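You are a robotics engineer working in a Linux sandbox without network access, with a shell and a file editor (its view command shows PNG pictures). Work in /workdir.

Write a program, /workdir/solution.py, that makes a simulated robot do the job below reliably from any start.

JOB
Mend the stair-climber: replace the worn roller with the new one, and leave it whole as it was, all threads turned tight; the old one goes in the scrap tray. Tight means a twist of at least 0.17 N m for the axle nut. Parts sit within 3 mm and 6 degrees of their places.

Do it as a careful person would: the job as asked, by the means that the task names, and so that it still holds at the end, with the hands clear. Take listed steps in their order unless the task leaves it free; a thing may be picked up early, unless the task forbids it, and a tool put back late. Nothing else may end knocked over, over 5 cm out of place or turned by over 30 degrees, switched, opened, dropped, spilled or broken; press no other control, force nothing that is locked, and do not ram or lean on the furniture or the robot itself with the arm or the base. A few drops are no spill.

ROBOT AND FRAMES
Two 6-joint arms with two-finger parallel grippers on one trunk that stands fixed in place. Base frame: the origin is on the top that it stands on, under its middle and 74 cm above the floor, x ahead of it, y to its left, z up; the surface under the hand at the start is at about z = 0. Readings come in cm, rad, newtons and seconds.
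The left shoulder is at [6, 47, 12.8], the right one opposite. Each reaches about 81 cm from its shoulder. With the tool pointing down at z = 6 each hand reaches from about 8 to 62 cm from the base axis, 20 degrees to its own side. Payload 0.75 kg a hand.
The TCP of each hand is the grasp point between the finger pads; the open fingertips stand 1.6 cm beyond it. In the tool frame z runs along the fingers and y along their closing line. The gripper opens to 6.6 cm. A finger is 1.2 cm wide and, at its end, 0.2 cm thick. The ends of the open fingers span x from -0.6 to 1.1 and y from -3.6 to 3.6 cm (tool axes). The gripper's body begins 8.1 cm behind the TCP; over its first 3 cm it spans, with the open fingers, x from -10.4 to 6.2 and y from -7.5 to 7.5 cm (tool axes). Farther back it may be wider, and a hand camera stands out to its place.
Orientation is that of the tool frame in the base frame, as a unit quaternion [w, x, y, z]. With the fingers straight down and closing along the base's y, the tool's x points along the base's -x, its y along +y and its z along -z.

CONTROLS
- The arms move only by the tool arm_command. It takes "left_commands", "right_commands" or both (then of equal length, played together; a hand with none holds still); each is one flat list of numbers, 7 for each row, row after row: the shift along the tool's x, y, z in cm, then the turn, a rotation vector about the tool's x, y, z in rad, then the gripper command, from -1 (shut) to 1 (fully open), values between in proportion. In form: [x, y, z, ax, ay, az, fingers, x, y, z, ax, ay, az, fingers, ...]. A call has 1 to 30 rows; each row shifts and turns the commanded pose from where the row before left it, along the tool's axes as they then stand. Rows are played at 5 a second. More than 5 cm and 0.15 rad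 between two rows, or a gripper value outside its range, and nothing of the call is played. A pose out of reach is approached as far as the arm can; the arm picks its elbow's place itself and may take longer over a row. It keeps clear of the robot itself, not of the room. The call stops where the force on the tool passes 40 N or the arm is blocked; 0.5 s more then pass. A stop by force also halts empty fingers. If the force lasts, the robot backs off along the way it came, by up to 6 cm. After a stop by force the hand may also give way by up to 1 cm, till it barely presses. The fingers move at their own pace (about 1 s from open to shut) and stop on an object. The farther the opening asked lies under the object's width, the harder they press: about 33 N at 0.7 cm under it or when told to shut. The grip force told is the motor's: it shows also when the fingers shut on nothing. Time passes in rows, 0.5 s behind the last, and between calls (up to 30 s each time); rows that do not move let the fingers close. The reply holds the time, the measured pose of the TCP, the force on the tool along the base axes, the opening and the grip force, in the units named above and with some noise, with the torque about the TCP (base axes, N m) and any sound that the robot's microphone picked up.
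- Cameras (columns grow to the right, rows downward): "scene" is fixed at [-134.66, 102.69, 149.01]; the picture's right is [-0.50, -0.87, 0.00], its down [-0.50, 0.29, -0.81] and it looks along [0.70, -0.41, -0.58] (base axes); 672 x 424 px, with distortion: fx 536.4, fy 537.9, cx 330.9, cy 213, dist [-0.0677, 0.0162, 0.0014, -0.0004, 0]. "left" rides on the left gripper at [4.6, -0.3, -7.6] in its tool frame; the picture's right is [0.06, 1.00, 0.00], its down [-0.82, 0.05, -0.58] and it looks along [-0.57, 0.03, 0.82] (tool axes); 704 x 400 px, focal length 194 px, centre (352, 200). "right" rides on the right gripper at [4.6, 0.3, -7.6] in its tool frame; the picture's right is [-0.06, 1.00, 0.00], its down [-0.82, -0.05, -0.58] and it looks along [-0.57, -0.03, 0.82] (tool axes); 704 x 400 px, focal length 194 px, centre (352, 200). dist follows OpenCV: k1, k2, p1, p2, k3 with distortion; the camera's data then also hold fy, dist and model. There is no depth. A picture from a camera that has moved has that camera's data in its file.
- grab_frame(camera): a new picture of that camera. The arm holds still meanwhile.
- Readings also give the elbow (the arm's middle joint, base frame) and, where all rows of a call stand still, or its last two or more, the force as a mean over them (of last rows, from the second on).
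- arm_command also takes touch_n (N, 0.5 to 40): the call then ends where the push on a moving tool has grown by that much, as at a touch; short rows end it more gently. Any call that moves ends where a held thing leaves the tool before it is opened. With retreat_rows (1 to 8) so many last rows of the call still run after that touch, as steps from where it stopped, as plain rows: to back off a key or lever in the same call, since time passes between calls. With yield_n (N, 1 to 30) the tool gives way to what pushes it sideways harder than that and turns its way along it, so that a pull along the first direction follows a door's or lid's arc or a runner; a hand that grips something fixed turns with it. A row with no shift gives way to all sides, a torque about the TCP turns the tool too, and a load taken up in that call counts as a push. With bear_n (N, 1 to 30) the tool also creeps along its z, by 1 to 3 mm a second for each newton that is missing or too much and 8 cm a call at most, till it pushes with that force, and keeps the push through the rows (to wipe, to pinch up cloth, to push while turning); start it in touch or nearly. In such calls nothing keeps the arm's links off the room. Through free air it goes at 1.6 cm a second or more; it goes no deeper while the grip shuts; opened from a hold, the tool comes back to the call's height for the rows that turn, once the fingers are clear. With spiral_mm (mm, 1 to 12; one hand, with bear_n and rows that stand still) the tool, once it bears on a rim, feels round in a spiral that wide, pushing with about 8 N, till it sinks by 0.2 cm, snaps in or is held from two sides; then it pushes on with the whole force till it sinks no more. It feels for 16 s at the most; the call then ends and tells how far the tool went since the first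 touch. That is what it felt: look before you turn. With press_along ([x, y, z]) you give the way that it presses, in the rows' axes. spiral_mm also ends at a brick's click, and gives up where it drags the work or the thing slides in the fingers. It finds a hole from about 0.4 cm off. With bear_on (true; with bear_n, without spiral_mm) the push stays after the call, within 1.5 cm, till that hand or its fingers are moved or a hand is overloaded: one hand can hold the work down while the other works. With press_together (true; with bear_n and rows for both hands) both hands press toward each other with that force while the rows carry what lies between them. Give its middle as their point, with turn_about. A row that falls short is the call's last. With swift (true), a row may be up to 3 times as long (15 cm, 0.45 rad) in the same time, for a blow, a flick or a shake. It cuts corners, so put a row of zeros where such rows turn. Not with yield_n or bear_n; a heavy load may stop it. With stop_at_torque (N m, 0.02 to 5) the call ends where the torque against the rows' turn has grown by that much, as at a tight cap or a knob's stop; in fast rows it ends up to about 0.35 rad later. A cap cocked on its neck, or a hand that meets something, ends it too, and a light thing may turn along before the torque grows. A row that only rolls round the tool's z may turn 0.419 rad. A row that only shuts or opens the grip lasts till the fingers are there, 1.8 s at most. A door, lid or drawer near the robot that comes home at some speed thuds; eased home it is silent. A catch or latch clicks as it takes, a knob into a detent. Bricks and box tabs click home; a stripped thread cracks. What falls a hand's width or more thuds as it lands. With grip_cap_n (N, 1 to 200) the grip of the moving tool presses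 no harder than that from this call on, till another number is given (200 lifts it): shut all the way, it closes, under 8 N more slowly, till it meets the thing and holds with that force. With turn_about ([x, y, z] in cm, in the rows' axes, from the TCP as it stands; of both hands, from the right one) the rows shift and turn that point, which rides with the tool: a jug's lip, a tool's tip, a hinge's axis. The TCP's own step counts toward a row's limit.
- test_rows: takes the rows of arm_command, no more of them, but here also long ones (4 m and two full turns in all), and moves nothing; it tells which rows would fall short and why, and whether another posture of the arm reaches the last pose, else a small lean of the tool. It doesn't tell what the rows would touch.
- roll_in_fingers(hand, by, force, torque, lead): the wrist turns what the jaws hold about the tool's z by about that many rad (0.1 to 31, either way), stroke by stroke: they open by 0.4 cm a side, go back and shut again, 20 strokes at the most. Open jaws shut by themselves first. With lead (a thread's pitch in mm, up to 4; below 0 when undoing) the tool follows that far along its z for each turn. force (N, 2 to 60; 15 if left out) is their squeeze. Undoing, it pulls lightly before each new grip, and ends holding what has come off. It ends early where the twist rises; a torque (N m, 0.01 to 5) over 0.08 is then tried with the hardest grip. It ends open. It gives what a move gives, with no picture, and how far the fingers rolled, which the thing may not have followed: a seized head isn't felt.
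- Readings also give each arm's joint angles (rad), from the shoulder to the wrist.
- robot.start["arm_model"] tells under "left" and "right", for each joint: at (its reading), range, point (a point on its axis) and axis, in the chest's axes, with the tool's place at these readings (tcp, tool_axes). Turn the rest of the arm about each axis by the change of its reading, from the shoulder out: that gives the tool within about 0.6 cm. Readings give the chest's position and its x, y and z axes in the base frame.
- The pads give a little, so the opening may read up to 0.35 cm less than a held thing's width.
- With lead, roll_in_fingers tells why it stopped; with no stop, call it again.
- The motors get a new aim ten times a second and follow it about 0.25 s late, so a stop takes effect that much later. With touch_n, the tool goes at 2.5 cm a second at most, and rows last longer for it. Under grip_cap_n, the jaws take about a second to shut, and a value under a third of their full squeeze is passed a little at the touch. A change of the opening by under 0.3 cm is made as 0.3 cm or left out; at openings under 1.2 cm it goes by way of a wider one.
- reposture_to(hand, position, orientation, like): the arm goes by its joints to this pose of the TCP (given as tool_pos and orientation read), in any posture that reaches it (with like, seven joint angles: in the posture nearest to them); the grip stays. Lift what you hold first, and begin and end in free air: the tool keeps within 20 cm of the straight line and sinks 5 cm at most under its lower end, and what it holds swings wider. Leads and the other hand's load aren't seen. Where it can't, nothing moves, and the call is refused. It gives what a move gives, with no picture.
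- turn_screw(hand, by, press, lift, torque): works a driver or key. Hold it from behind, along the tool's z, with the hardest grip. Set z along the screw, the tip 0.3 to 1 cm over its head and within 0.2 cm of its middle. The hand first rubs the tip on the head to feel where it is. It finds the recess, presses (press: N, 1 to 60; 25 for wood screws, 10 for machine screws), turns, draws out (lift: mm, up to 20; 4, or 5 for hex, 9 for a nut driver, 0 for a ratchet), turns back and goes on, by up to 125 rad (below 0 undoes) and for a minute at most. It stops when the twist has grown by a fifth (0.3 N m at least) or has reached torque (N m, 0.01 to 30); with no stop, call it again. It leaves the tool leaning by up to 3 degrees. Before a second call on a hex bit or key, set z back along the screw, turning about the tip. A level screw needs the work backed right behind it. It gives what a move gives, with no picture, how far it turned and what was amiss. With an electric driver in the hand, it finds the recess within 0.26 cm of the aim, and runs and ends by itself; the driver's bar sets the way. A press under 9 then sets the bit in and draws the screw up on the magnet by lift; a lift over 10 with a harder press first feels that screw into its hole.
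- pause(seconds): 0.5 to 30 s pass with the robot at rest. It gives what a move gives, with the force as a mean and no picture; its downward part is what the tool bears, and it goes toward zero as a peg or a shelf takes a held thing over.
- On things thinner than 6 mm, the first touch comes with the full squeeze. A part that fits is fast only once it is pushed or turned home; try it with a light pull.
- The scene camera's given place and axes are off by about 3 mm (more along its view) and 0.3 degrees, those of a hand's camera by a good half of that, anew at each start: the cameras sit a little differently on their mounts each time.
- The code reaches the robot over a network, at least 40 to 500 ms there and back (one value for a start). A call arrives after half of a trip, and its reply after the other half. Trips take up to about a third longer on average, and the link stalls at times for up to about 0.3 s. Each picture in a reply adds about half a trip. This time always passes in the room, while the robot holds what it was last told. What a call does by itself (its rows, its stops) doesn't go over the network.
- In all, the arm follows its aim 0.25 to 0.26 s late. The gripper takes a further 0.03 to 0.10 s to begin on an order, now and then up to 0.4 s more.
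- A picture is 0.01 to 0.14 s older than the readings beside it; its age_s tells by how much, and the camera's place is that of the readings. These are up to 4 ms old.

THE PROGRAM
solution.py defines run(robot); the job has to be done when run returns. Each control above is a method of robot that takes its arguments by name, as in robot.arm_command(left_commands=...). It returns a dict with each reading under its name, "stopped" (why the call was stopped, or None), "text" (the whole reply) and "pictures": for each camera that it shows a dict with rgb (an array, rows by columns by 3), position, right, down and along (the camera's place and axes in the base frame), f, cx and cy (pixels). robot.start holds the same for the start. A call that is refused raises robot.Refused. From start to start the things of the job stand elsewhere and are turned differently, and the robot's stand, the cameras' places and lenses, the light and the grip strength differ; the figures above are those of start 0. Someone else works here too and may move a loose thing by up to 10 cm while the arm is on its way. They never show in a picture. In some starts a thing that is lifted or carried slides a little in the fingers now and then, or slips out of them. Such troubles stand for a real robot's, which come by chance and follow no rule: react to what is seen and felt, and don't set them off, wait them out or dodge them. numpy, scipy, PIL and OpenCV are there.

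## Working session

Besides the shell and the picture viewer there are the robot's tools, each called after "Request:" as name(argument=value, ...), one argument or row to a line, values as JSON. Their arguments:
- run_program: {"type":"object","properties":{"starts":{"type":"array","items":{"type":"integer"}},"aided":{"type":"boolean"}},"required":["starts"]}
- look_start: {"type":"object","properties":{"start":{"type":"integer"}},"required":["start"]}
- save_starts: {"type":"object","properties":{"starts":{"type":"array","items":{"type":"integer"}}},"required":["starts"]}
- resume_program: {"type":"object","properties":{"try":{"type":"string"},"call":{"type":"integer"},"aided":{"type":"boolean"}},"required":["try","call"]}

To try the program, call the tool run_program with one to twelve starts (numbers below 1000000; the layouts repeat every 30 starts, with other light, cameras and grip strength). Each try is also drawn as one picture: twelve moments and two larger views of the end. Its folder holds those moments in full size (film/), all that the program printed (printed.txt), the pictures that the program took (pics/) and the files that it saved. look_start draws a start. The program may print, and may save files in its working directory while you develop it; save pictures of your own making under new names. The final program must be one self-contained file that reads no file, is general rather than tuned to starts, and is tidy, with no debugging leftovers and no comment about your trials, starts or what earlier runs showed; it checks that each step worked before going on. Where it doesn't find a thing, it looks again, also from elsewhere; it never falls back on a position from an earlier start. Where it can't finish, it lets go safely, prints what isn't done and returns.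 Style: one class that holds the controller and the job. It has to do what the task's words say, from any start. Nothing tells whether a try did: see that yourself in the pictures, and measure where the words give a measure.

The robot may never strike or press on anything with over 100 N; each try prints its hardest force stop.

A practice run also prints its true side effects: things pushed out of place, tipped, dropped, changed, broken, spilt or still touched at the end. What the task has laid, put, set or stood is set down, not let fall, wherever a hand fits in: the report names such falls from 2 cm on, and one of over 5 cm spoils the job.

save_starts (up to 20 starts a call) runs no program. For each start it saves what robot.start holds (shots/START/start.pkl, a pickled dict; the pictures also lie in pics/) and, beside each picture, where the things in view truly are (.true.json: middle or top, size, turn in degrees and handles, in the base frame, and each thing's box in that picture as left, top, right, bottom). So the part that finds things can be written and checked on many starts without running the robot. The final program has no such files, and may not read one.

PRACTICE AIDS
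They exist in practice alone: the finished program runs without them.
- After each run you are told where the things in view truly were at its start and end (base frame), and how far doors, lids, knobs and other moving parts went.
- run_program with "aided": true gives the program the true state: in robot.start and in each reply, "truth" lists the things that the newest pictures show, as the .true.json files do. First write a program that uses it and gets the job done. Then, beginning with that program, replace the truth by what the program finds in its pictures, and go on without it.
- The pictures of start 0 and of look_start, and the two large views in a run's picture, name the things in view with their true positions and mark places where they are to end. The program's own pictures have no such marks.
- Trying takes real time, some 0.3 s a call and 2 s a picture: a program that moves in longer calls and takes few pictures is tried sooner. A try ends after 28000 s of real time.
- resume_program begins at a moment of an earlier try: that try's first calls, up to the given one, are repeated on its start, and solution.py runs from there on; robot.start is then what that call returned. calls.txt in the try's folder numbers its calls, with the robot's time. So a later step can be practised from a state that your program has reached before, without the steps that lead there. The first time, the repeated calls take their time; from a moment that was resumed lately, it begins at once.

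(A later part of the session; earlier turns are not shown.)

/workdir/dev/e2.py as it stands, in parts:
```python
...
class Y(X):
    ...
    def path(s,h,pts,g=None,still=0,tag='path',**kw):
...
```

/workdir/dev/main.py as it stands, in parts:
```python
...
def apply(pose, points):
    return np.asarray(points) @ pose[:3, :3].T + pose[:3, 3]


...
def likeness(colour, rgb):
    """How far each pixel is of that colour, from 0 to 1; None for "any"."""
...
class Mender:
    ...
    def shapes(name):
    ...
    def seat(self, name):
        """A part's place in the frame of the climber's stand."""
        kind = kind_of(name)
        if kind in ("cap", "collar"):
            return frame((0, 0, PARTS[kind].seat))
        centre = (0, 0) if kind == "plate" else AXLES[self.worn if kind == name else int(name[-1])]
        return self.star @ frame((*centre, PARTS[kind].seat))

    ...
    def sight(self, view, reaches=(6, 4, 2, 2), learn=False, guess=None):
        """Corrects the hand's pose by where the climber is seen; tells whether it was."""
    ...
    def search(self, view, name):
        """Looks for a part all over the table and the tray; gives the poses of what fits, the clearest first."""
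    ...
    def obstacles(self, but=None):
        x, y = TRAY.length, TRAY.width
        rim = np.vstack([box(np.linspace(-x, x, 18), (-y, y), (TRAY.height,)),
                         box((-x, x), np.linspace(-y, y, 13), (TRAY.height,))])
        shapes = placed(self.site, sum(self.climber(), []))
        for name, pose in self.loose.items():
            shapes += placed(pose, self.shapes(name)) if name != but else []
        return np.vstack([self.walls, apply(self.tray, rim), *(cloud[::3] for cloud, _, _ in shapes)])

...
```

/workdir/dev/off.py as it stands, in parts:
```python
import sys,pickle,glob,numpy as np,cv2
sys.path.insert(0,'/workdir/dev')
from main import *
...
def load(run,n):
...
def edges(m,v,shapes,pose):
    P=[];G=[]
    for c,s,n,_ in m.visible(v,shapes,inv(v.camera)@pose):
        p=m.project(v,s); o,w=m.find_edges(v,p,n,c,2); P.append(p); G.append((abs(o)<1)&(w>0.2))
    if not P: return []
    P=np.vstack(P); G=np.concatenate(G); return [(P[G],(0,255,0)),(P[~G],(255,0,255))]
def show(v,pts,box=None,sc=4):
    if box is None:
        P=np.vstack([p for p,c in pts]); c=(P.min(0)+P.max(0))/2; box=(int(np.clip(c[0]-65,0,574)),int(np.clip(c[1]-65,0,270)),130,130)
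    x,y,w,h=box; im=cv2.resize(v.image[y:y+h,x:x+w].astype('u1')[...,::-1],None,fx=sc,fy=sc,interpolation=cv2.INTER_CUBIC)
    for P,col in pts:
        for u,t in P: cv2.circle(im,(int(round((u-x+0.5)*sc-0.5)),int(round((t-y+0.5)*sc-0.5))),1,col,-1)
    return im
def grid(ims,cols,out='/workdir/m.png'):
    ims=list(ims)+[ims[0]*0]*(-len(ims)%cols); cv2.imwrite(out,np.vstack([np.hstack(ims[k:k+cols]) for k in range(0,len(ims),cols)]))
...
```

```bash
cd /workdir && python - <<'E'
s=open('dev/main.py').read()
a='return np.vstack([self.walls, apply(self.tray, rim)'
assert a in s
s=s.replace(a,'return np.vstack([self.walls + (0, 0, 3), apply(self.tray, rim)')
open('dev/main.py','w').write(s)
E
python dev/t9.py | grep -i "TRUE\|error" | cut -c30-; cat dev/main.py dev/wrap.py > solution.py; python -c "import solution"
```

```text
10. ] parks [ 9.8 10.  10.  10.   3.3 10.  10.  10. ]
.] parks [10.  10.  10.  10.   5.8 10.  10.  10. ]
10. ] parks [10.   7.9 10.   2.6 10.   8.1  2.2 10. ]
10. ] parks [ 3.4 10.  10.  10.   5.7 10.  10.  10. ]
 8.6] parks [10.   6.  10.  10.  10.   4.3  9.7 10. ]
.] parks [10.  10.  10.  10.  10.  10.  10.   3.4]
10. ] parks [10.  10.  10.   4.2 10.  10.  10.  10. ]
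10. ] parks [10.   3.6 10.   7.9 10.  10.  10.  10. ]
10. ] parks [10.  10.   8.2 10.  10.  10.   3.9  4.6]
10. ] parks [10.   7.4  4.2 10.   9.7 10.  10.   7.2]
```

Request:
run_program(
  starts=[0,1,3,8,9,16],
  aided=true,
)

```text
start 0: the program ran to its end; ended at 1238 s after 855 calls; force stops 5, the hardest at 43 N; side effects: tw collar is still touched; tw cap is still touched; picture: runs/019_start0/film.png
truly, at the start (base frame, cm): inner star plate middle [17.8, -10.0, 5.4], turned -90.0 degrees; trolley roller middle [21.7, -10.0, 4.7], turned -90.0 degrees; trolley roller middle [13.9, -5.5, 4.7], turned -90.0 degrees; roller middle [2.6, -14.3, 1.0], turned -66.0 degrees; outer star plate middle [17.8, -10.0, 7.5], turned -90.0 degrees; axle nut middle [21.7, -10.0, 8.0], turned -90.0 degrees; axle nut middle [13.9, -5.5, 8.0], turned -90.0 degrees; hub cap middle [16.5, -10.0, 10.2], turned -90.0 degrees; worn roller middle [13.9, -14.5, 4.7], turned -90.0 degrees; scrap top [19.5, 19.9, 0.4], turned -85.0 degrees; climber leaflet middle [40.4, -21.1, 13.3], turned -85.0 degrees; scrap tray middle [19.5, 19.9, 1.5], turned -85.0 degrees
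truly, at the end (base frame, cm): inner star plate middle [17.7, -10.0, 5.4], turned -92.0 degrees; trolley roller middle [21.6, -10.1, 4.7], turned -90.0 degrees; trolley roller middle [14.0, -5.4, 4.7], turned -91.0 degrees; roller middle [13.7, -14.4, 4.7], turned -81.0 degrees; outer star plate middle [17.8, -10.0, 7.5], turned -91.0 degrees; hub collar middle [16.4, -10.0, 8.7], turned -90.0 degrees; axle nut middle [21.6, -10.1, 8.0], turned 88.0 degrees; axle nut middle [14.0, -5.4, 8.0], turned 92.0 degrees; axle nut middle [13.7, -14.4, 8.0], turned 95.0 degrees; hub cap middle [16.5, -10.0, 10.2], turned 15.0 degrees; worn roller middle [20.3, 17.3, 1.4], turned -75.0 degrees; scrap top [19.5, 19.9, 0.4], turned -85.0 degrees; climber leaflet middle [40.4, -21.1, 13.3], turned -85.0 degrees; scrap tray middle [19.5, 19.9, 1.5], turned -85.0 degrees
cap: stopped in row 2 (right hand): the force on the tool passed its limit at 41 N (the readings are from after the stop); the commanded pose is now the measured one
cap: stopped in row 2 (right hand): the force on the tool passed its limit at 43 N (the readings are from after the stop); the commanded pose is now the measured one
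cap: stopped in row 2 (right hand): the force on the tool passed its limit at 42 N (the readings are from after the stop); the commanded pose is now the measured one
cap: stopped in row 2 (right hand): the force on the tool passed its limit at 42 N (the readings are from after the stop); the commanded pose is now the measured one
cap: stopped in row 2 (right hand): the force on the tool passed its limit at 40 N (the readings are from after the stop); the commanded pose is now the measured one
ENDED RuntimeError('stopped in row 2 (right hand): the force on the tool passed its limit at 40 N (the readings are from after the stop); the commanded pose is now the measured one')

start 1: the program ran to its end; ended at 1293 s after 947 calls; force stops 0; side effects: none; picture: runs/019_start1/film.png
truly, at the start (base frame, cm): inner star plate middle [27.8, -10.0, 5.4], turned -90.0 degrees; trolley roller middle [31.7, -10.0, 4.7], turned -90.0 degrees; brass spacer middle [31.7, -10.0, 6.2], turned -90.0 degrees; trolley roller middle [23.9, -5.5, 4.7], turned -90.0 degrees; roller middle [22.1, -29.3, 1.0], turned 121.0 degrees; outer star plate middle [27.8, -10.0, 7.5], turned -90.0 degrees; hub collar middle [26.5, -10.0, 8.7], turned -90.0 degrees; axle nut middle [31.7, -10.0, 8.0], turned -90.0 degrees; axle nut middle [23.9, -5.5, 8.0], turned -90.0 degrees; axle nut middle [23.9, -14.5, 8.0], turned -90.0 degrees; hub cap middle [26.5, -10.0, 10.2], turned -90.0 degrees; worn roller middle [23.9, -14.5, 4.7], turned -90.0 degrees; scrap top [14.1, 14.9, 0.4], turned -124.0 degrees; climber leaflet middle [48.9, 3.5, 13.3], turned -82.0 degrees; scrap tray middle [14.1, 14.9, 1.5], turned -124.0 degrees
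truly, at the end (base frame, cm): inner star plate middle [27.8, -10.0, 5.4], turned -92.0 degrees; trolley roller middle [31.7, -10.1, 4.7], turned -90.0 degrees; brass spacer middle [31.7, -10.1, 6.2], turned -81.0 degrees; trolley roller middle [24.1, -5.3, 4.7], turned -92.0 degrees; roller middle [23.8, -14.3, 4.7], turned 141.0 degrees; outer star plate middle [27.8, -10.0, 7.5], turned -92.0 degrees; hub collar middle [26.5, -10.1, 8.7], turned -88.0 degrees; axle nut middle [31.7, -10.1, 8.0], turned 128.0 degrees; axle nut middle [24.1, -5.4, 8.0], turned 85.0 degrees; axle nut middle [23.8, -14.4, 8.0], turned 25.0 degrees; hub cap middle [18.4, -20.7, 0.9], turned 49.0 degrees; climber leaflet middle [48.9, 3.5, 13.3], turned -82.0 degrees; scrap tray middle [14.1, 14.9, 1.5], turned -124.0 degrees
collar: the collar is not in its place
collar: the collar is not in its place
collar: the collar is not in its place
collar: the collar is not in its place
collar: the collar is not in its place
ENDED RuntimeError('the collar is not in its place')

start 3: the program ran to its end; ended at 1118 s after 831 calls; force stops 0; side effects: tw cap is still touched; picture: runs/019_start3/film.png
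truly, at the start (base frame, cm): inner star plate middle [12.8, -5.0, 5.4], turned -90.0 degrees; trolley roller middle [16.7, -5.0, 4.7], turned -90.0 degrees; trolley roller middle [8.9, -0.5, 4.7], turned -90.0 degrees; roller middle [6.8, -16.9, 1.0], turned 81.0 degrees; outer star plate middle [12.8, -5.0, 7.5], turned -90.0 degrees; hub collar middle [11.5, -5.0, 8.7], turned -90.0 degrees; axle nut middle [16.7, -5.0, 8.0], turned -90.0 degrees; axle nut middle [8.9, -0.5, 8.0], turned -90.0 degrees; axle nut middle [8.9, -9.5, 8.0], turned -90.0 degrees; hub cap middle [11.5, -5.0, 10.2], turned -90.0 degrees; worn roller middle [8.9, -9.5, 4.7], turned -90.0 degrees; scrap top [7.0, 16.4, 0.4], turned -61.0 degrees; climber leaflet middle [38.0, 2.0, 13.3], turned -99.0 degrees; scrap tray middle [7.0, 16.4, 1.5], turned -61.0 degrees
truly, at the end (base frame, cm): inner star plate middle [12.8, -5.0, 5.4], turned -92.0 degrees; trolley roller middle [16.6, -5.2, 4.7], turned -94.0 degrees; trolley roller middle [9.0, -0.3, 4.7], turned -93.0 degrees; roller middle [8.7, -9.4, 4.7], turned 95.0 degrees; outer star plate middle [12.8, -5.0, 7.5], turned -92.0 degrees; hub collar middle [11.5, -4.9, 8.7], turned -103.0 degrees; axle nut middle [16.7, -5.1, 8.0], turned 91.0 degrees; axle nut middle [9.1, -0.3, 8.0], turned 105.0 degrees; axle nut middle [8.7, -9.3, 8.0], turned 36.0 degrees; hub cap middle [10.1, -3.7, 14.9], turned -142.0 degrees; worn roller middle [9.0, 13.9, 1.4], turned -65.0 degrees; scrap top [7.0, 16.4, 0.4], turned -61.0 degrees; scrap tray middle [7.0, 16.4, 1.5], turned -61.0 degrees; climber leaflet middle [38.0, 2.0, 13.3], turned -99.0 degrees
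cap: the cap is not where it was seen
cap: the hand has not followed
cap: the hand has not followed
cap: the hand has not followed
cap: the hand has not followed
ENDED RuntimeError('the hand has not followed')

start 8: the program ran to its end; ended at 1106 s after 831 calls; force stops 0; side effects: none; picture: runs/019_start8/film.png
truly, at the start (base frame, cm): inner star plate middle [17.8, -10.0, 5.4], turned -90.0 degrees; trolley roller middle [21.7, -10.0, 4.7], turned -90.0 degrees; trolley roller middle [13.9, -5.5, 4.7], turned -90.0 degrees; roller middle [4.7, -20.6, 1.0], turned 58.0 degrees; outer star plate middle [17.8, -10.0, 7.5], turned -90.0 degrees; hub collar middle [16.5, -10.0, 8.7], turned -90.0 degrees; axle nut middle [21.7, -10.0, 8.0], turned -90.0 degrees; axle nut middle [13.9, -5.5, 8.0], turned -90.0 degrees; axle nut middle [13.9, -14.5, 8.0], turned -90.0 degrees; hub cap middle [16.5, -10.0, 10.2], turned -90.0 degrees; worn roller middle [13.9, -14.5, 4.7], turned -90.0 degrees; scrap top [6.9, 16.1, 0.4], turned -99.0 degrees; climber leaflet middle [37.8, -3.7, 13.3], turned -96.0 degrees
truly, at the end (base frame, cm): inner star plate middle [17.8, -10.0, 5.4], turned -92.0 degrees; trolley roller middle [21.7, -10.1, 4.7], turned -92.0 degrees; trolley roller middle [14.1, -5.3, 4.7], turned -94.0 degrees; roller middle [13.7, -14.3, 4.7], turned -11.0 degrees; outer star plate middle [17.8, -10.0, 7.5], turned -92.0 degrees; hub collar middle [22.2, 7.8, 0.5], turned -58.0 degrees; axle nut middle [21.7, -10.1, 8.0], turned 20.0 degrees; axle nut middle [14.1, -5.3, 8.0], turned 97.0 degrees; axle nut middle [13.7, -14.3, 8.0], turned 66.0 degrees; hub cap middle [3.4, -12.3, 0.9], turned -99.0 degrees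; worn roller middle [6.1, 12.7, 1.4], turned -58.0 degrees; scrap top [6.9, 16.1, 0.4], turned -99.0 degrees; climber leaflet middle [37.8, -3.7, 13.3], turned -96.0 degrees; scrap tray middle [6.9, 16.1, 1.5], turned -99.0 degrees
roller: the hand has not followed
roller: the hand has not followed
nut2: the nut2 is not where it was seen
collar: the collar is not where it was seen
collar: a pose is out of reach
collar: a pose is out of reach
collar: a pose is out of reach
collar: a pose is out of reach
ENDED RuntimeError('a pose is out of reach')

start 9: the program ran to its end; ended at 1174 s after 865 calls; force stops 5, the hardest at 44 N; side effects: tw cap is still touched; picture: runs/019_start9/film.png
truly, at the start (base frame, cm): inner star plate middle [22.8, -5.0, 5.4], turned -90.0 degrees; trolley roller middle [26.7, -5.0, 4.7], turned -90.0 degrees; trolley roller middle [18.9, -0.5, 4.7], turned -90.0 degrees; roller middle [33.0, -3.3, 1.0], turned 33.0 degrees; outer star plate middle [22.8, -5.0, 7.5], turned -90.0 degrees; hub collar middle [21.5, -5.0, 8.7], turned -90.0 degrees; axle nut middle [26.7, -5.0, 8.0], turned -90.0 degrees; axle nut middle [18.9, -0.5, 8.0], turned -90.0 degrees; axle nut middle [18.9, -9.5, 8.0], turned -90.0 degrees; hub cap middle [21.5, -5.0, 10.2], turned -90.0 degrees; worn roller middle [18.9, -9.5, 4.7], turned -90.0 degrees; scrap top [19.1, 26.8, 0.4], turned -67.0 degrees; climber leaflet middle [53.2, -1.3, 13.3], turned -95.0 degrees; scrap tray middle [19.1, 26.8, 1.5], turned -67.0 degrees
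truly, at the end (base frame, cm): inner star plate middle [22.8, -5.0, 5.4], turned -92.0 degrees; trolley roller middle [26.6, -5.1, 4.7], turned -92.0 degrees; trolley roller middle [19.1, -0.3, 4.7], turned -93.0 degrees; roller middle [18.7, -9.3, 4.7], turned 92.0 degrees; outer star plate middle [22.8, -5.0, 7.5], turned -93.0 degrees; hub collar middle [21.5, -5.0, 8.7], turned -139.0 degrees; axle nut middle [26.7, -5.1, 8.0], turned 100.0 degrees; axle nut middle [19.1, -0.3, 8.0], turned 93.0 degrees; axle nut middle [18.7, -9.3, 8.0], turned 95.0 degrees; hub cap middle [21.5, -5.0, 10.2], turned 170.0 degrees; worn roller middle [20.5, 24.8, 1.4], turned -81.0 degrees; scrap top [19.1, 26.8, 0.4], turned -67.0 degrees; climber leaflet middle [53.2, -1.3, 13.3], turned -95.0 degrees; scrap tray middle [19.1, 26.8, 1.5], turned -67.0 degrees
cap: stopped in row 2 (right hand): the force on the tool passed its limit at 44 N (the readings are from after the stop); the commanded pose is now the measured one
cap: stopped in row 2 (right hand): the force on the tool passed its limit at 41 N (the readings are from after the stop); the commanded pose is now the measured one
cap: stopped in row 2 (right hand): the force on the tool passed its limit at 40 N (the readings are from after the stop); the commanded pose is now the measured one
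cap: stopped in row 2 (right hand): the force on the tool passed its limit at 43 N (the readings are from after the stop); the commanded pose is now the measured one
cap: stopped in row 2 (right hand): the force on the tool passed its limit at 42 N (the readings are from after the stop); the commanded pose is now the measured one
ENDED RuntimeError('stopped in row 2 (right hand): the force on the tool passed its limit at 42 N (the readings are from after the stop); the commanded pose is now the measured one')

start 16: the program ran to its end; ended at 1411 s after 912 calls; force stops 0; side effects: none; picture: runs/019_start16/film.png
truly, at the start (base frame, cm): inner star plate middle [17.8, -10.0, 5.4], turned -90.0 degrees; trolley roller middle [21.7, -10.0, 4.7], turned -90.0 degrees; brass spacer middle [21.7, -10.0, 6.2], turned -90.0 degrees; trolley roller middle [13.9, -5.5, 4.7], turned -90.0 degrees; roller middle [23.5, -31.5, 1.0], turned -82.0 degrees; outer star plate middle [17.8, -10.0, 7.5], turned -90.0 degrees; hub collar middle [16.5, -10.0, 8.7], turned -90.0 degrees; axle nut middle [21.7, -10.0, 8.0], turned -90.0 degrees; axle nut middle [13.9, -5.5, 8.0], turned -90.0 degrees; axle nut middle [13.9, -14.5, 8.0], turned -90.0 degrees; hub cap middle [16.5, -10.0, 10.2], turned -90.0 degrees; worn roller middle [13.9, -14.5, 4.7], turned -90.0 degrees; scrap top [15.0, 20.7, 0.4], turned -78.0 degrees; climber leaflet middle [42.0, 2.1, 13.3], turned -89.0 degrees; scrap tray middle [15.0, 20.7, 1.5], turned -78.0 degrees
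truly, at the end (base frame, cm): inner star plate middle [17.9, -10.0, 5.4], turned -92.0 degrees; trolley roller middle [21.8, -10.1, 4.7], turned -92.0 degrees; brass spacer middle [21.8, -10.1, 6.2], turned -85.0 degrees; trolley roller middle [14.1, -5.4, 4.7], turned -96.0 degrees; roller middle [13.9, -14.4, 4.7], turned -63.0 degrees; outer star plate middle [17.8, -10.0, 7.5], turned -91.0 degrees; hub collar middle [16.5, -10.0, 8.7], turned -90.0 degrees; axle nut middle [21.8, -10.1, 8.0], turned 108.0 degrees; axle nut middle [14.1, -5.4, 8.0], turned 84.0 degrees; axle nut middle [13.8, -14.4, 8.0], turned 72.0 degrees; hub cap middle [3.4, -12.2, 0.9], turned -10.0 degrees; worn roller middle [15.9, 17.5, 1.4], turned -69.0 degrees; scrap top [15.0, 20.8, 0.4], turned -78.0 degrees; climber leaflet middle [42.0, 2.1, 13.3], turned -89.0 degrees; scrap tray middle [15.0, 20.8, 1.5], turned -78.0 degrees
collar: a pose is out of reach
collar: the collar is not in its place
collar: the collar is not in its place
collar: the collar is not in its place
collar: the collar is not to be seen
ENDED RuntimeError('the collar is not to be seen')
```

```bash
cd /workdir
for s in 0 9; do echo == $s; grep -n "STATE put_oncollar" -A22 runs/019_start$s/log.txt | cut -c1-210; done; n=$(grep "STATE put_oncollar" runs/019_start9/log.txt | sed 's/\[\([0-9]*\)\].*/\1/'); awk -F'[][]' -v n=$n '$2>=n+14 && $2<=n+42' runs/019_start9/raw.txt | cut -c1-200
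```

```text
== 0
170:[751] STATE put_oncollar real 1712 clock 1118.5
171-[761] straddle (cap,[  8.66 -20.7    0.05],1.47,_) -> [  8.63 -20.67   0.14] tip [ -8.35 -10.63   0.53] ax [-0.  0.] j6 -0.03 lag [-3  1  3 25  0 -7] F [1.6, 1.5, 3.8] Tz -0.05 w 4.2
172-[762] grip (cap,[  8.63 -20.67   0.14]) -> None tip [ -8.35 -10.66   0.47] ax [-0. -0.] j6 -0.03 lag [-3 -1  3 25  1 -7] F [-1.4, -3.1, 6.5] Tz 0.01 w 2.7
173-[765]   held cap [ 0.  -0.1 19.6] [0.1 0.1]
174-[768]   held cap [ 0.1 -0.1 19.5] [0.2 0. ]
175-[772]   held cap [ 0.1 -0.2 19.5] [0.2 0.1]
176-[778]   held cap [ 0.1 -0.1 19.4] [0.2 0.1]
177-[778] line_up (1.28) -> None tip [-0.02 -0.02 10.77] ax [-0.2  0.1] j6 -0.03 lag [-8 -5  3 18 -2  0] F [-1.0, -0.3, 2.5] Tz -0.02 w 2.7 PART [-0.1 -0.4 11.2] [ 0.  -0.2]
178-[780] sink (1.28,0.30) -> True tip [-0.01  0.04  9.81] ax [-0.5 -0.9] j6 -0.03 lag [-9  4  3 19  4 -1] F [-1.1, -4.2, 4.9] Tz 0.01 w 2.7 PART [0.  0.2 1.6] [0.3 0.8]
179-[783]   ! arm_command {} ['heard: snap']
180-[788]   ! arm_command {} ['stops so far: 1, the hardest at 41 N', 'stopped in row 2 (right hand): the force on the tool passed its limit at 41 N (the readings are from after the stop); the commanded pose is
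181-[788]   X press_cap (1.28) RuntimeError('stopped in row 2 (right hand): the force on the tool passed its limit at 41 N (the readings are from after the stop); the commanded pose
182-[788]   X put_on (cap,False) RuntimeError('stopped in row 2 (right hand): the force on the tool passed its limit at 41 N (the readings are from after the stop); the commanded pose
183-[789]   ! arm_command {} ['heard: pop', 'stops so far: 1, the hardest at 41 N']
184-[789] recover () -> None 
185-[790]   ! arm_command {} ['stops so far: 1, the hardest at 41 N']
186-[791]   held cap [-1.3 -0.1 15.8] [-0.   0.2]
187-[792]   ! arm_command {} ['stops so far: 1, the hardest at 41 N']
188-[793]   ! arm_command {} ['stops so far: 1, the hardest at 41 N']
189-[794]   ! arm_command {} ['stops so far: 1, the hardest at 41 N']
190-[795]   held cap [-0.5 -0.1 14.3] [-0.   0.2]
191-[795] line_up (1.28) -> None tip [-0.01 -0.12 10.46] ax [-0.4  0.4] j6 -0.04 lag [-11 -13  -1  22   3 -10] F [1.5, 3.9, 2.4] Tz -0.05 w 2.67 PART [ 0.1 -0.8 13.2] [ 0.2 -0.3]
192-[796]   ! arm_command {} ['stops so far: 1, the hardest at 41 N']
== 9
172:[754] STATE put_oncollar real 1677 clock 1056.3
173-[764] straddle (cap,[ 19.88 -18.53   0.09],0.85,_) -> [ 19.91 -18.53   0.23] tip [ -2.12 -13.2    0.52] ax [-0.1 -0.2] j6 0.27 lag [ 1 11 14  8 -6  5] F [-1.0, 0.0, 4.4] Tz 0.0 w 4.18
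174-[765] grip (cap,[ 19.91 -18.53   0.23]) -> None tip [ -2.04 -13.22   0.45] ax [-0.  -0.3] j6 0.27 lag [ 1  8 14 12 -5  4] F [0.0, -1.6, 7.8] Tz -0.03 w 2.68
175-[768]   held cap [ 0.   0.  18.7] [ 0.3 -0.3]
176-[771]   held cap [ 0.  -0.  18.7] [ 0.3 -0.3]
177-[775]   held cap [ 0.1 -0.  18.6] [ 0.3 -0.3]
178-[775] line_up (1.20) -> None tip [ 0.03 -0.04 10.65] ax [ 0.2 -0.8] j6 0.01 lag [-7  5 13 10 -4  9] F [0.4, 3.0, 4.7] Tz 0.01 w 2.68 PART [ 0.3 -0.5 10.9] [0.  0.4]
179-[779] feel_around (0.25) -> True tip [0.02 0.06 9.71] ax [-0.4 -1.4] j6 0.02 lag [-6  7 13  5  3  1] F [1.5, 7.4, 7.1] Tz -0.01 w 2.68 PART [0.2 0.4 1.5] [0.6 1.1]
180-[779] sink (1.20,0.30) -> True tip [0.02 0.06 9.71] ax [-0.4 -1.4] j6 0.02 lag [-6  7 13  5  3  1] F [1.5, 7.4, 7.1] Tz -0.01 w 2.68 PART [0.2 0.4 1.5] [0.6 1.1]
181-[783]   ! arm_command {} ['heard: snap']
182-[787]   ! arm_command {} ['stops so far: 1, the hardest at 44 N', 'stopped in row 2 (right hand): the force on the tool passed its limit at 44 N (the readings are from after the stop); the commanded pose is
183-[787]   X press_cap (1.20) RuntimeError('stopped in row 2 (right hand): the force on the tool passed its limit at 44 N (the readings are from after the stop); the commanded pose
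184-[787]   X put_on (cap,False) RuntimeError('stopped in row 2 (right hand): the force on the tool passed its limit at 44 N (the readings are from after the stop); the commanded pose
185-[788]   ! arm_command {} ['heard: pop', 'stops so far: 1, the hardest at 44 N']
186-[788] recover () -> None 
187-[789]   ! arm_command {} ['stops so far: 1, the hardest at 44 N']
188-[790]   held cap [-1.2 -0.1 14.9] [ 0.2 -0.3]
189-[791]   ! arm_command {} ['stops so far: 1, the hardest at 44 N']
190-[792]   ! arm_command {} ['stops so far: 1, the hardest at 44 N']
191-[793]   held cap [-0.8 -0.1 14.2] [ 0.2 -0.2]
192-[794]   ! arm_command {} ['stops so far: 1, the hardest at 44 N']
193-[795]   ! arm_command {} ['stops so far: 1, the hardest at 44 N']
194-[796]   ! arm_command {} ['stops so far: 1, the hardest at 44 N']
[768]    fit look_in_hand 0.98 52 d [ 0.3  0.3 -0.4] [0.1 0.  0. ]
[769] 1073.7 move<rise<travel tip [ -2.24 -13.3   13.32] ax [-0.  -0.1] j6 0.27 lag [ -2 -15  -6   9   8   4] F [1.1, 1.4, -6.1] Tz 0.0 w 2.68
[770] 1076.3 move<travel<line_up tip [-0.41  0.04 11.56] ax [ 0.1 -0.5] j6 0.01 lag [-5 11  9 10 -1  0] F [0.4, 1.9, 5.1] Tz -0.01 w 2.68 PART [-4.1  0.3 20. ] [0.  0.1]
[771]    fit look_in_hand 0.98 52 d [ 0.  0. -0.] [0.  0.  0.1]
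[771]    fit sight 0.86 357 d [-0.2 -0.8 -0.2] [ 0.3 -0.1 -0. ]
[772] 1077.6 glide<line_up<slide_on tip [-0.14  0.13 11.11] ax [ 0.1 -0.5] j6 0.01 lag [-8  7 16  9 -6  4] F [0.9, 1.3, 3.5] Tz -0.02 w 2.68 PART [-1.3  1.3 15.4] [0.1 0.1]
[773] 1078.6 glide<line_up<slide_on tip [ 0.04 -0.02 10.76] ax [ 0.2 -0.6] j6 0.01 lag [-8  5 15 11 -6  9] F [1.1, 3.6, 4.0] Tz 0.01 w 2.68 PART [ 0.5 -0.3 11.9] [-0.   0.1]
[774] 1079.4 snap<snap<look tip [ 0.03 -0.05 10.68] ax [ 0.2 -0.6] j6 0.01 lag [-7  5 13 10 -4  9] F [0.4, 3.0, 4.7] Tz 0.01 w 2.68 PART [ 0.3 -0.5 11.1] [0.  0.2]
[775]    fit look_in_hand 0.96 51 d [-0.  -0.1  0.1] [-0.   0.   0.1]
[775]    fit sight 0.86 363 d [0.  0.4 0.3] [ 0.2 -0.  -0. ]
[776] 1080.9 heave<sink<press_cap tip [ 0.03 -0.07 10.32] ax [ 0.1 -1.1] j6 0.01 lag [-7 15 11 11 -2  5] F [-1.3, -0.4, 3.6] Tz 0.02 w 2.68 PART [ 0.3 -0.8  7.6] [0.1 0.7]
[777] 1082.3 heave<sink<press_cap tip [ 0.05  0.04 10.22] ax [ 0.1 -1.1] j6 0.01 lag [-8 18 13 10  1  4] F [-1.3, -2.3, 5.7] Tz 0.0 w 2.68 PART [0.5 0.3 6.5] [0.1 0.7]
[778] 1084.2 feel_around<sink<press_cap tip [0.01 0.08 9.76] ax [-0.5 -1.4] j6 0.02 lag [-5  6 15  3 13 -2] F [1.1, 4.1, 0.6] Tz -0.02 w 2.68 PART [0.1 0.7 2. ] [0.7 1. ]
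[779] 1085.2 feel_around<sink<press_cap tip [0.02 0.06 9.71] ax [-0.4 -1.4] j6 0.02 lag [-6  7 13  5  3  1] F [1.5, 7.4, 7.1] Tz -0.01 w 2.68 PART [0.2 0.4 1.5] [0.6 1.1]
[780] 1086.2 press_cap<slide_on<put_on tip [0.03 0.06 9.71] ax [-0.1 -1.5] j6 0.02 lag [-8 18 17  9  4  2] F [-0.6, 2.2, 8.6] Tz 0.02 w 2.68 PART [0.3 0.5 1.5] [0.3 1.1]
[781] 1087.2 press_cap<slide_on<put_on tip [0.02 0.06 9.71] ax [-0.2 -1.5] j6 0.02 lag [-8 29 21  9  3  2] F [-1.6, -1.8, 9.8] Tz -0.06 w 2.68 PART [0.2 0.4 1.5] [0.4 1.1]
[782] 1088.2 press_cap<slide_on<put_on tip [0.02 0.06 9.69] ax [-0.2 -1.5] j6 0.02 lag [-8 40 25  8  2  2] F [0.9, 4.7, 20.4] Tz -0.02 w 2.68 PART [0.1 0.4 1.3] [0.4 1.1]
[783] 1089.2 press_cap<slide_on<put_on tip [0.04 0.11 9.59] ax [-0.2 -1.5] j6 0.02 lag [-8 48 30  8  4  2] F [-3.7, -4.4, 19.4] Tz -0.02 w 2.68 PART [0.3 0.9 0.3] [0.4 1.1]
[784] 1090.2 press_cap<slide_on<put_on tip [0.03 0.1  9.59] ax [-0.2 -1.6] j6 0.02 lag [-8 59 35  8  2  2] F [-1.0, 2.9, 27.2] Tz -0.01 w 2.68 PART [0.3 0.8 0.3] [0.4 1.2]
[785] 1091.2 press_cap<slide_on<put_on tip [0.03 0.09 9.55] ax [-0.2 -1.6] j6 0.02 lag [-8 69 38  8  2  2] F [1.8, 6.2, 31.4] Tz 0.0 w 2.68 PART [ 0.3  0.7 -0.1] [0.4 1.2]
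[786] 1092.2 press_cap<slide_on<put_on tip [0.01 0.03 9.11] ax [-0.4 -2.1] j6 0.02 lag [-8 72 40  7  3  2] F [0.3, 4.0, 36.6] Tz -0.01 w 2.64 PART [ 0.   0.1 -4.5] [0.6 1.7]
[787] 1093.2 press_cap<slide_on<put_on tip [-0.01  0.02  9.12] ax [-0.5 -2.2] j6 0.02 lag [-3 -5  6 14  1  5] F [-1.1, -2.0, -3.6] Tz 0.0 w 2.64 PART [-0.1 -0.  -4.4] [0.7 1.8]
[788] 1095.0 move<rise<recover tip [-0.01  0.02 12.84] ax [-0.8 -2.8] j6 0.02 lag [ -2 -32  -2  12   5   3] F [-0.7, 0.2, -6.3] Tz 0.03 w 2.64 PART [-0.1 -0.  32.8] [1.  2.4]
[789] 1096.8 move<travel<line_up tip [ 0.02  0.06 11.41] ax [ 0.3 -0.6] j6 0.01 lag [-4  4 11 13  2  3] F [1.9, 2.8, 3.8] Tz 0.0 w 2.64 PART [ 0.3  0.5 18.5] [-0.1  0.2]
[790]    fit look_in_hand 0.96 49 d [0.5 1.2 3.7] [-0.1  0.  -0. ]
[790]    fit look_in_hand 0.94 47 d [0.4 0.9 4.5] [ 0.8 -0.3  0.7]
[790]    fit sight 0.89 372 d [-0.1 -0.6 -0.1] [ 0.5 -0.1  0.1]
[791] 1098.2 glide<line_up<slide_on tip [-0.09 -0.15 10.3 ] ax [ 0.1 -1.3] j6 0.01 lag [ -7 -12  14  18  -3   2] F [2.3, 6.3, 2.5] Tz 0.0 w 2.64 PART [-0.4 -0.4 11.1] [0.1 1. ]
[792] 1099.0 snap<snap<look tip [-0.1  -0.17 10.28] ax [ 0.1 -1.3] j6 0.01 lag [ -7 -11  13  18  -2   2] F [2.2, 6.6, 2.2] Tz -0.03 w 2.64 PART [-0.4 -0.6 10.9] [0.1 1.1]
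[793]    fit look_in_hand 0.94 48 d [-0.1 -0.4  0.7] [ 0.  -0.1  0.1]
[793]    fit sight 0.84 352 d [ 0.1 -0.   0.4] [ 0.2 -0.  -0.2]
[794] 1100.2 settle<line_up<slide_on tip [-0.1  -0.16 10.21] ax [ 0.1 -1.6] j6 0.01 lag [ -7 -12  13  19  -6   2] F [2.4, 5.7, 2.5] Tz 0.0 w 2.64 PART [-0.6 -0.8 10.9] [0.1 1.3]
[795] 1101.2 settle<line_up<slide_on tip [-0.1  -0.11 10.1 ] ax [ 0.1 -1.4] j6 0.01 lag [ -7 -12   9  19  -2   1] F [2.5, 7.4, 1.2] Tz 0.0 w 2.64 PART [-0.6 -0.4  9.9] [-0.   1.1]
[796] 1102.2 settle<line_up<slide_on tip [-0.1  -0.11 10.11] ax [ 0.2 -1.4] j6 0.01 lag [ -7 -11   9  17  -5   1] F [-1.2, -0.1, -1.2] Tz 0.01 w 2.64 PART [-0.6 -0.4  9.9] [-0.   1.1]
```

```bash
cd /workdir && echo == 3; grep -n "STATE put_oncollar" -A22 runs/019_start3/log.txt | cut -c1-190; tail -12 runs/019_start3/raw.txt | cut -c1-190; echo == 8; grep -n " X \|locate\|on_pin" runs/019_start8/log.txt | cut -c1-160; echo == 16;  grep -n " X \|locate\|on_pin\|is_seated" runs/019_start16/log.txt | cut -c1-160;  grep -h "fit is_seated" runs/019_start*/raw.txt | awk '{printf "%s/%s ", $4,$5} NR%8==0{print ""}'
```

```text
== 3
175:[786] STATE put_oncollar real 1658 clock 1042.5
176-[790]   X straddle (cap,[  1.65 -12.07  -0.04],4.05,_) RuntimeError('the cap is not where it was seen')
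177-[790]   X put_on (cap,False) RuntimeError('the cap is not where it was seen')
178-[791] recover () -> None 
179-[794] on_pin (cap) -> None 
180-[797] locate (cap) -> None 
181-[800]   X straddle (cap,[-6.37 -7.58 -0.01],3.97,_) RuntimeError('the hand has not followed')
182-[800]   X put_on (cap,True) RuntimeError('the hand has not followed')
183-[800] recover () -> None 
184-[803]   X on_pin (cap) RuntimeError('the hand has not followed')
185-[803]   X put_on (cap,True) RuntimeError('the hand has not followed')
186-[803] recover () -> None 
187-[806] on_pin (cap) -> None 
188-[813] locate (cap) -> None 
189-[821] straddle (cap,[-6.13 -7.53 -0.  ],3.96,_) -> [-6.31 -7.39  0.02] tip [-18.56  -2.64   0.22] ax [ 0.1 -0. ] j6 -2.14 lag [ 12 -23  18  16  -3 -28] F [-0.6, 3.5, 3.0] Tz -0.03 w 4.28
190-[822] grip (cap,[-6.31 -7.39  0.02]) -> None tip [-18.56  -2.66   0.2 ] ax [ 0.1 -0. ] j6 -2.14 lag [ 12 -23  17  16  -3 -28] F [-2.3, 5.2, 5.1] Tz -0.02 w 2.7
191-[825]   held cap [ 1.9 -0.1 17.8] [-0.   0.2]
192-[828]   X line_up (1.43) RuntimeError('the hand has not followed')
193-[828]   X put_on (cap,True) RuntimeError('the hand has not followed')
194-[828] recover () -> None 
195-[831]   X line_up (1.43) RuntimeError('the hand has not followed')
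196-[831]   X put_on (cap,True) RuntimeError('the hand has not followed')
197-[831] Traceback (most recent call last):
[819] 1101.5 glide<straddle<pick tip [-18.55  -2.64   0.24] ax [ 0.1 -0.1] j6 -2.14 lag [ 13 -22  19  16  -5 -27] F [-1.1, 4.2, 3.2] Tz -0.05 w 4.28
[820] 1102.3 snap<snap<find tip [-18.56  -2.64   0.22] ax [ 0.1 -0. ] j6 -2.14 lag [ 12 -23  18  16  -3 -28] F [-0.6, 3.5, 3.0] Tz -0.03 w 4.28
[821]    fit fit_loose 0.96 71 d [0.2 0.3 0.3] [ 0.1  0.  -0.2]
[822] 1103.6 jaws<grip<pick tip [-18.56  -2.66   0.2 ] ax [ 0.1 -0. ] j6 -2.14 lag [ 12 -23  17  16  -3 -28] F [-2.3, 5.2, 5.1] Tz -0.02 w 2.7
[823] 1105.5 move<rise<pick tip [-18.64  -2.75   5.05] ax [ 0.2 -0.6] j6 -2.14 lag [ 10 -48  -1  15   6 -25] F [0.9, -0.3, -6.7] Tz 0.01 w 2.7
[824] 1106.3 snap<snap<pick tip [-18.66  -2.7    5.14] ax [ 0.1 -0.5] j6 -2.14 lag [ 10 -47   2  15   5 -25] F [0.7, -0.5, -6.2] Tz 0.05 w 2.7
[825]    fit look_in_hand 1.00 50 d [-0.1  0.   0. ] [ 0.1  0.  -0.1]
[826] 1107.8 move<rise<travel tip [-18.78  -2.68  13.01] ax [ 0.2 -0.8] j6 -2.14 lag [  8 -47  -3  14  11 -23] F [-0.4, 0.1, -6.2] Tz -0.01 w 2.7
[827] 1109.0 move<travel<line_up tip [-16.99  -2.49  12.71] ax [ 0.1 -1.5] j6 -1.96 lag [-407   43  -26   16  -39 1882] F [-2.9, 11.6, 0.5] Tz 0.05 w 2.7
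[828] 1111.1 relax<move<travel tip [-11.5   -7.17  14.37] ax [ 0.4 -0.3] j6 -3.06 lag [ 118  184 -209   24   30 1076] F [-2.1, 10.9, 1.4] Tz -0.03 w 2.7
[830] 1113.5 move<travel<line_up tip [-11.42  -7.29  12.64] ax [0.5 0.8] j6 -3.04 lag [-296  254 -304   30   67 2966] F [-1.3, 5.5, 2.6] Tz -0.01 w 2.7
[831] 1118.2 relax<move<travel tip [-1.43  1.49 14.17] ax [-0.2 -0.6] j6 -0.33 lag [  268  -315   451     1  -176 -2738] F [-1.2, -12.8, -4.2] Tz 0.03 w 2.7 PART [-13.9  13.   46.9] [0.  0.6
== 8
83:[381]   X straddle (roller,[  4.1  -20.65  -0.  ],2.16,_) RuntimeError('the hand has not followed')
84:[381]   X put_on (roller,False) RuntimeError('the hand has not followed')
86:[384]   X on_pin (roller) RuntimeError('the hand has not followed')
87:[384]   X put_on (roller,True) RuntimeError('the hand has not followed')
89:[387] on_pin (roller) -> None 
90:[391] locate (roller) -> None 
157:[705]   X straddle (nut2,[21.42  0.74  0.04],3.09,_) RuntimeError('the nut2 is not where it was seen')
158:[705]   X put_on (nut2,False) RuntimeError('the nut2 is not where it was seen')
160:[709] on_pin (nut2) -> None 
161:[713] locate (nut2) -> None 
177:[800]   X straddle (collar,[16.01  2.91  0.07],1.89,_) RuntimeError('the collar is not where it was seen')
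178:[800]   X put_on (collar,False) RuntimeError('the collar is not where it was seen')
180:[804] on_pin (collar) -> None 
181:[807] locate (collar) -> None 
182:[808]   X straddle (collar,[21.38  7.8   0.  ],2.34,_) RuntimeError('a pose is out of reach')
183:[808]   X put_on (collar,True) RuntimeError('a pose is out of reach')
185:[811] on_pin (collar) -> None 
186:[814] locate (collar) -> None 
187:[815]   X straddle (collar,[21.28  7.9  -0.  ],2.34,_) RuntimeError('a pose is out of reach')
188:[815]   X put_on (collar,True) RuntimeError('a pose is out of reach')
190:[818] on_pin (collar) -> None 
191:[823] locate (collar) -> None 
192:[824]   X straddle (collar,[21.25  8.05  0.02],2.35,_) RuntimeError('a pose is out of reach')
193:[824]   X put_on (collar,True) RuntimeError('a pose is out of reach')
195:[827] on_pin (collar) -> None 
196:[830] locate (collar) -> None 
197:[831]   X straddle (collar,[21.24  7.9  -0.  ],2.35,_) RuntimeError('a pose is out of reach')
198:[831]   X put_on (collar,True) RuntimeError('a pose is out of reach')
== 16
94:[413] is_seated (_,roller) -> True 
107:[457] is_seated (_,spacer) -> True 
119:[498] is_seated (_,plate) -> True 
133:[581] is_seated (_,nut0) -> True 
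148:[679] is_seated (_,nut1) -> True 
161:[749] is_seated (_,nut2) -> True 
164:[751]   X straddle (collar,[  6.66 -17.74   0.01],4.16,_) RuntimeError('a pose is out of reach')
165:[751]   X put_on (collar,False) RuntimeError('a pose is out of reach')
167:[754] on_pin (collar) -> None 
168:[759] locate (collar) -> None 
179:[803] is_seated (_,collar) -> False 
180:[803]   X put_on (collar,True) RuntimeError('the collar is not in its place')
182:[807] on_pin (collar) -> 0.49 
193:[847] is_seated (_,collar) -> False 
194:[847]   X put_on (collar,True) RuntimeError('the collar is not in its place')
196:[851] on_pin (collar) -> 0.54 
207:[893] is_seated (_,collar) -> False 
208:[893]   X put_on (collar,True) RuntimeError('the collar is not in its place')
210:[897] on_pin (collar) -> None 
211:[912]   X locate (collar) RuntimeError('the collar is not to be seen')
212:[912]   X put_on (collar,True) RuntimeError('the collar is not to be seen')
229:    self.locate(name)
234:  File "solution.py", line 793, in locate
0.88/166 0.82/55 0.75/185 0.95/59 0.92/56 0.95/58 0.76/63 0.87/170 
0.66/44 0.74/175 0.91/58 0.92/61 0.86/55 0.89/79 0.77/68 0.89/79 
0.86/76 0.82/72 0.81/160 0.76/52 0.72/184 0.95/60 0.97/62 0.95/57 
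0.76/67 0.69/61 0.63/54 0.90/168 0.69/45 0.77/192 0.92/55 0.89/54 
0.92/54 0.75/62 0.88/184 0.75/54 0.69/188 0.78/53 0.85/58 0.73/49 
0.87/171 0.78/52 0.80/202 0.94/60 0.86/55 0.84/52 0.73/63 
```

```bash
cd /workdir && grep "fit is_seated" runs/019_start{1,16}/raw.txt | cut -c1-130 | tail -22; grep "is_seated (_,collar" runs/019_start*/log.txt | cut -c1-80; cat > dev/t10.py <<'E'
import sys,re; sys.path.insert(0,'/workdir/dev')
from off import *
ims=[]
for s in (1,16,0,9):
    n=int(re.search(r'\[(\d+)\] is_seated \(_,collar',open(f'/workdir/runs/019_start{s}/log.txt').read()).group(1))
    m,v,d=load(f'019_start{s}',n); m.sight(v); pose=m.site@m.seat('collar')
    e=edges(m,v,m.shapes('collar'),pose); c=np.vstack([p for p,_ in e]).mean(0).astype(int)
    box=(c[0]-40,c[1]-40,80,80)
    ims.append(show(v,e,box,5)); ims.append(show(v,[],box,5))
    a=likeness('pale',v.image)[box[1]:box[1]+80,box[0]:box[0]+80]; ims.append(cv2.cvtColor(cv2.resize((a*255).astype('u1'),None,fx=5,fy=5,interpolation=0),cv2.COLOR_GRAY2BGR))
grid([ims[k] for k in (0,3,6,9,1,4,7,10,2,5,8,11)],4)
E
python dev/t10.py
```

```text
runs/019_start1/raw.txt:[393]    fit is_seated 0.87 170 d [-0.2 -0.4  0.3] [-2.   1.3 -0.1]
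runs/019_start1/raw.txt:[447]    fit is_seated 0.66 44 d [-0.1  0.2 -2.7] [ 0.  -0.2 -0. ]
runs/019_start1/raw.txt:[487]    fit is_seated 0.74 175 d [-0.4  0.9  0. ] [0.4 1.  0.3]
runs/019_start1/raw.txt:[579]    fit is_seated 0.91 58 d [0.1 0.  0.3] [-0.1  0.1  0.1]
runs/019_start1/raw.txt:[674]    fit is_seated 0.92 61 d [-0.3  0.8  1.6] [-0.2  0.3  0. ]
runs/019_start1/raw.txt:[750]    fit is_seated 0.86 55 d [0.3 0.3 1. ] [ 0.1  0.6 -0.1]
runs/019_start1/raw.txt:[787]    fit is_seated 0.89 79 d [0.2 0.1 3.1] [ 0.9 -0.6 -0. ]
runs/019_start1/raw.txt:[828]    fit is_seated 0.77 68 d [-0.2 -0.3  3.1] [ 0.9 -0.4 -0. ]
runs/019_start1/raw.txt:[870]    fit is_seated 0.89 79 d [0.2 0.3 2.8] [ 0.5  0.  -0. ]
runs/019_start1/raw.txt:[906]    fit is_seated 0.86 76 d [ 0.1 -0.1  2.9] [ 0.7 -0.6 -0.1]
runs/019_start1/raw.txt:[947]    fit is_seated 0.82 72 d [-0.2 -0.3  3.1] [ 0.8 -0.6 -0.1]
runs/019_start16/raw.txt:[413]    fit is_seated 0.81 160 d [-0.1 -0.3  0.6] [-0.4  0.  -0.1]
runs/019_start16/raw.txt:[457]    fit is_seated 0.76 52 d [-0.2 -0.6 -1. ] [0.4 0.2 0.1]
runs/019_start16/raw.txt:[498]    fit is_seated 0.72 184 d [ 0.2  0.4 -0.1] [-0.1 -0.2 -0.4]
runs/019_start16/raw.txt:[581]    fit is_seated 0.95 60 d [0.6 0.4 1.7] [0.3 0.4 0. ]
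runs/019_start16/raw.txt:[679]    fit is_seated 0.97 62 d [0.2 0.7 1.3] [0.2 0.  0. ]
runs/019_start16/raw.txt:[749]    fit is_seated 0.95 57 d [-0.1  0.2  0.3] [0.4 0.3 0. ]
runs/019_start16/raw.txt:[803]    fit is_seated 0.76 67 d [ 0.1 -0.2  3.2] [ 1.1 -0.2  0. ]
runs/019_start16/raw.txt:[847]    fit is_seated 0.69 61 d [-0.1 -0.4  3.2] [ 0.9 -0.6 -0. ]
runs/019_start16/raw.txt:[893]    fit is_seated 0.63 54 d [ 1. -1.  3.] [ 1.1 -0.3  0. ]
runs/019_start0/log.txt:[751] is_seated (_,collar) -> True 
runs/019_start1/log.txt:[787] is_seated (_,collar) -> False 
runs/019_start1/log.txt:[828] is_seated (_,collar) -> False 
runs/019_start1/log.txt:[870] is_seated (_,collar) -> False 
runs/019_start1/log.txt:[906] is_seated (_,collar) -> False 
runs/019_start1/log.txt:[947] is_seated (_,collar) -> False 
runs/019_start16/log.txt:[803] is_seated (_,collar) -> False 
runs/019_start16/log.txt:[847] is_seated (_,collar) -> False 
runs/019_start16/log.txt:[893] is_seated (_,collar) -> False 
runs/019_start3/log.txt:[786] is_seated (_,collar) -> True 
runs/019_start9/log.txt:[754] is_seated (_,collar) -> True 
```

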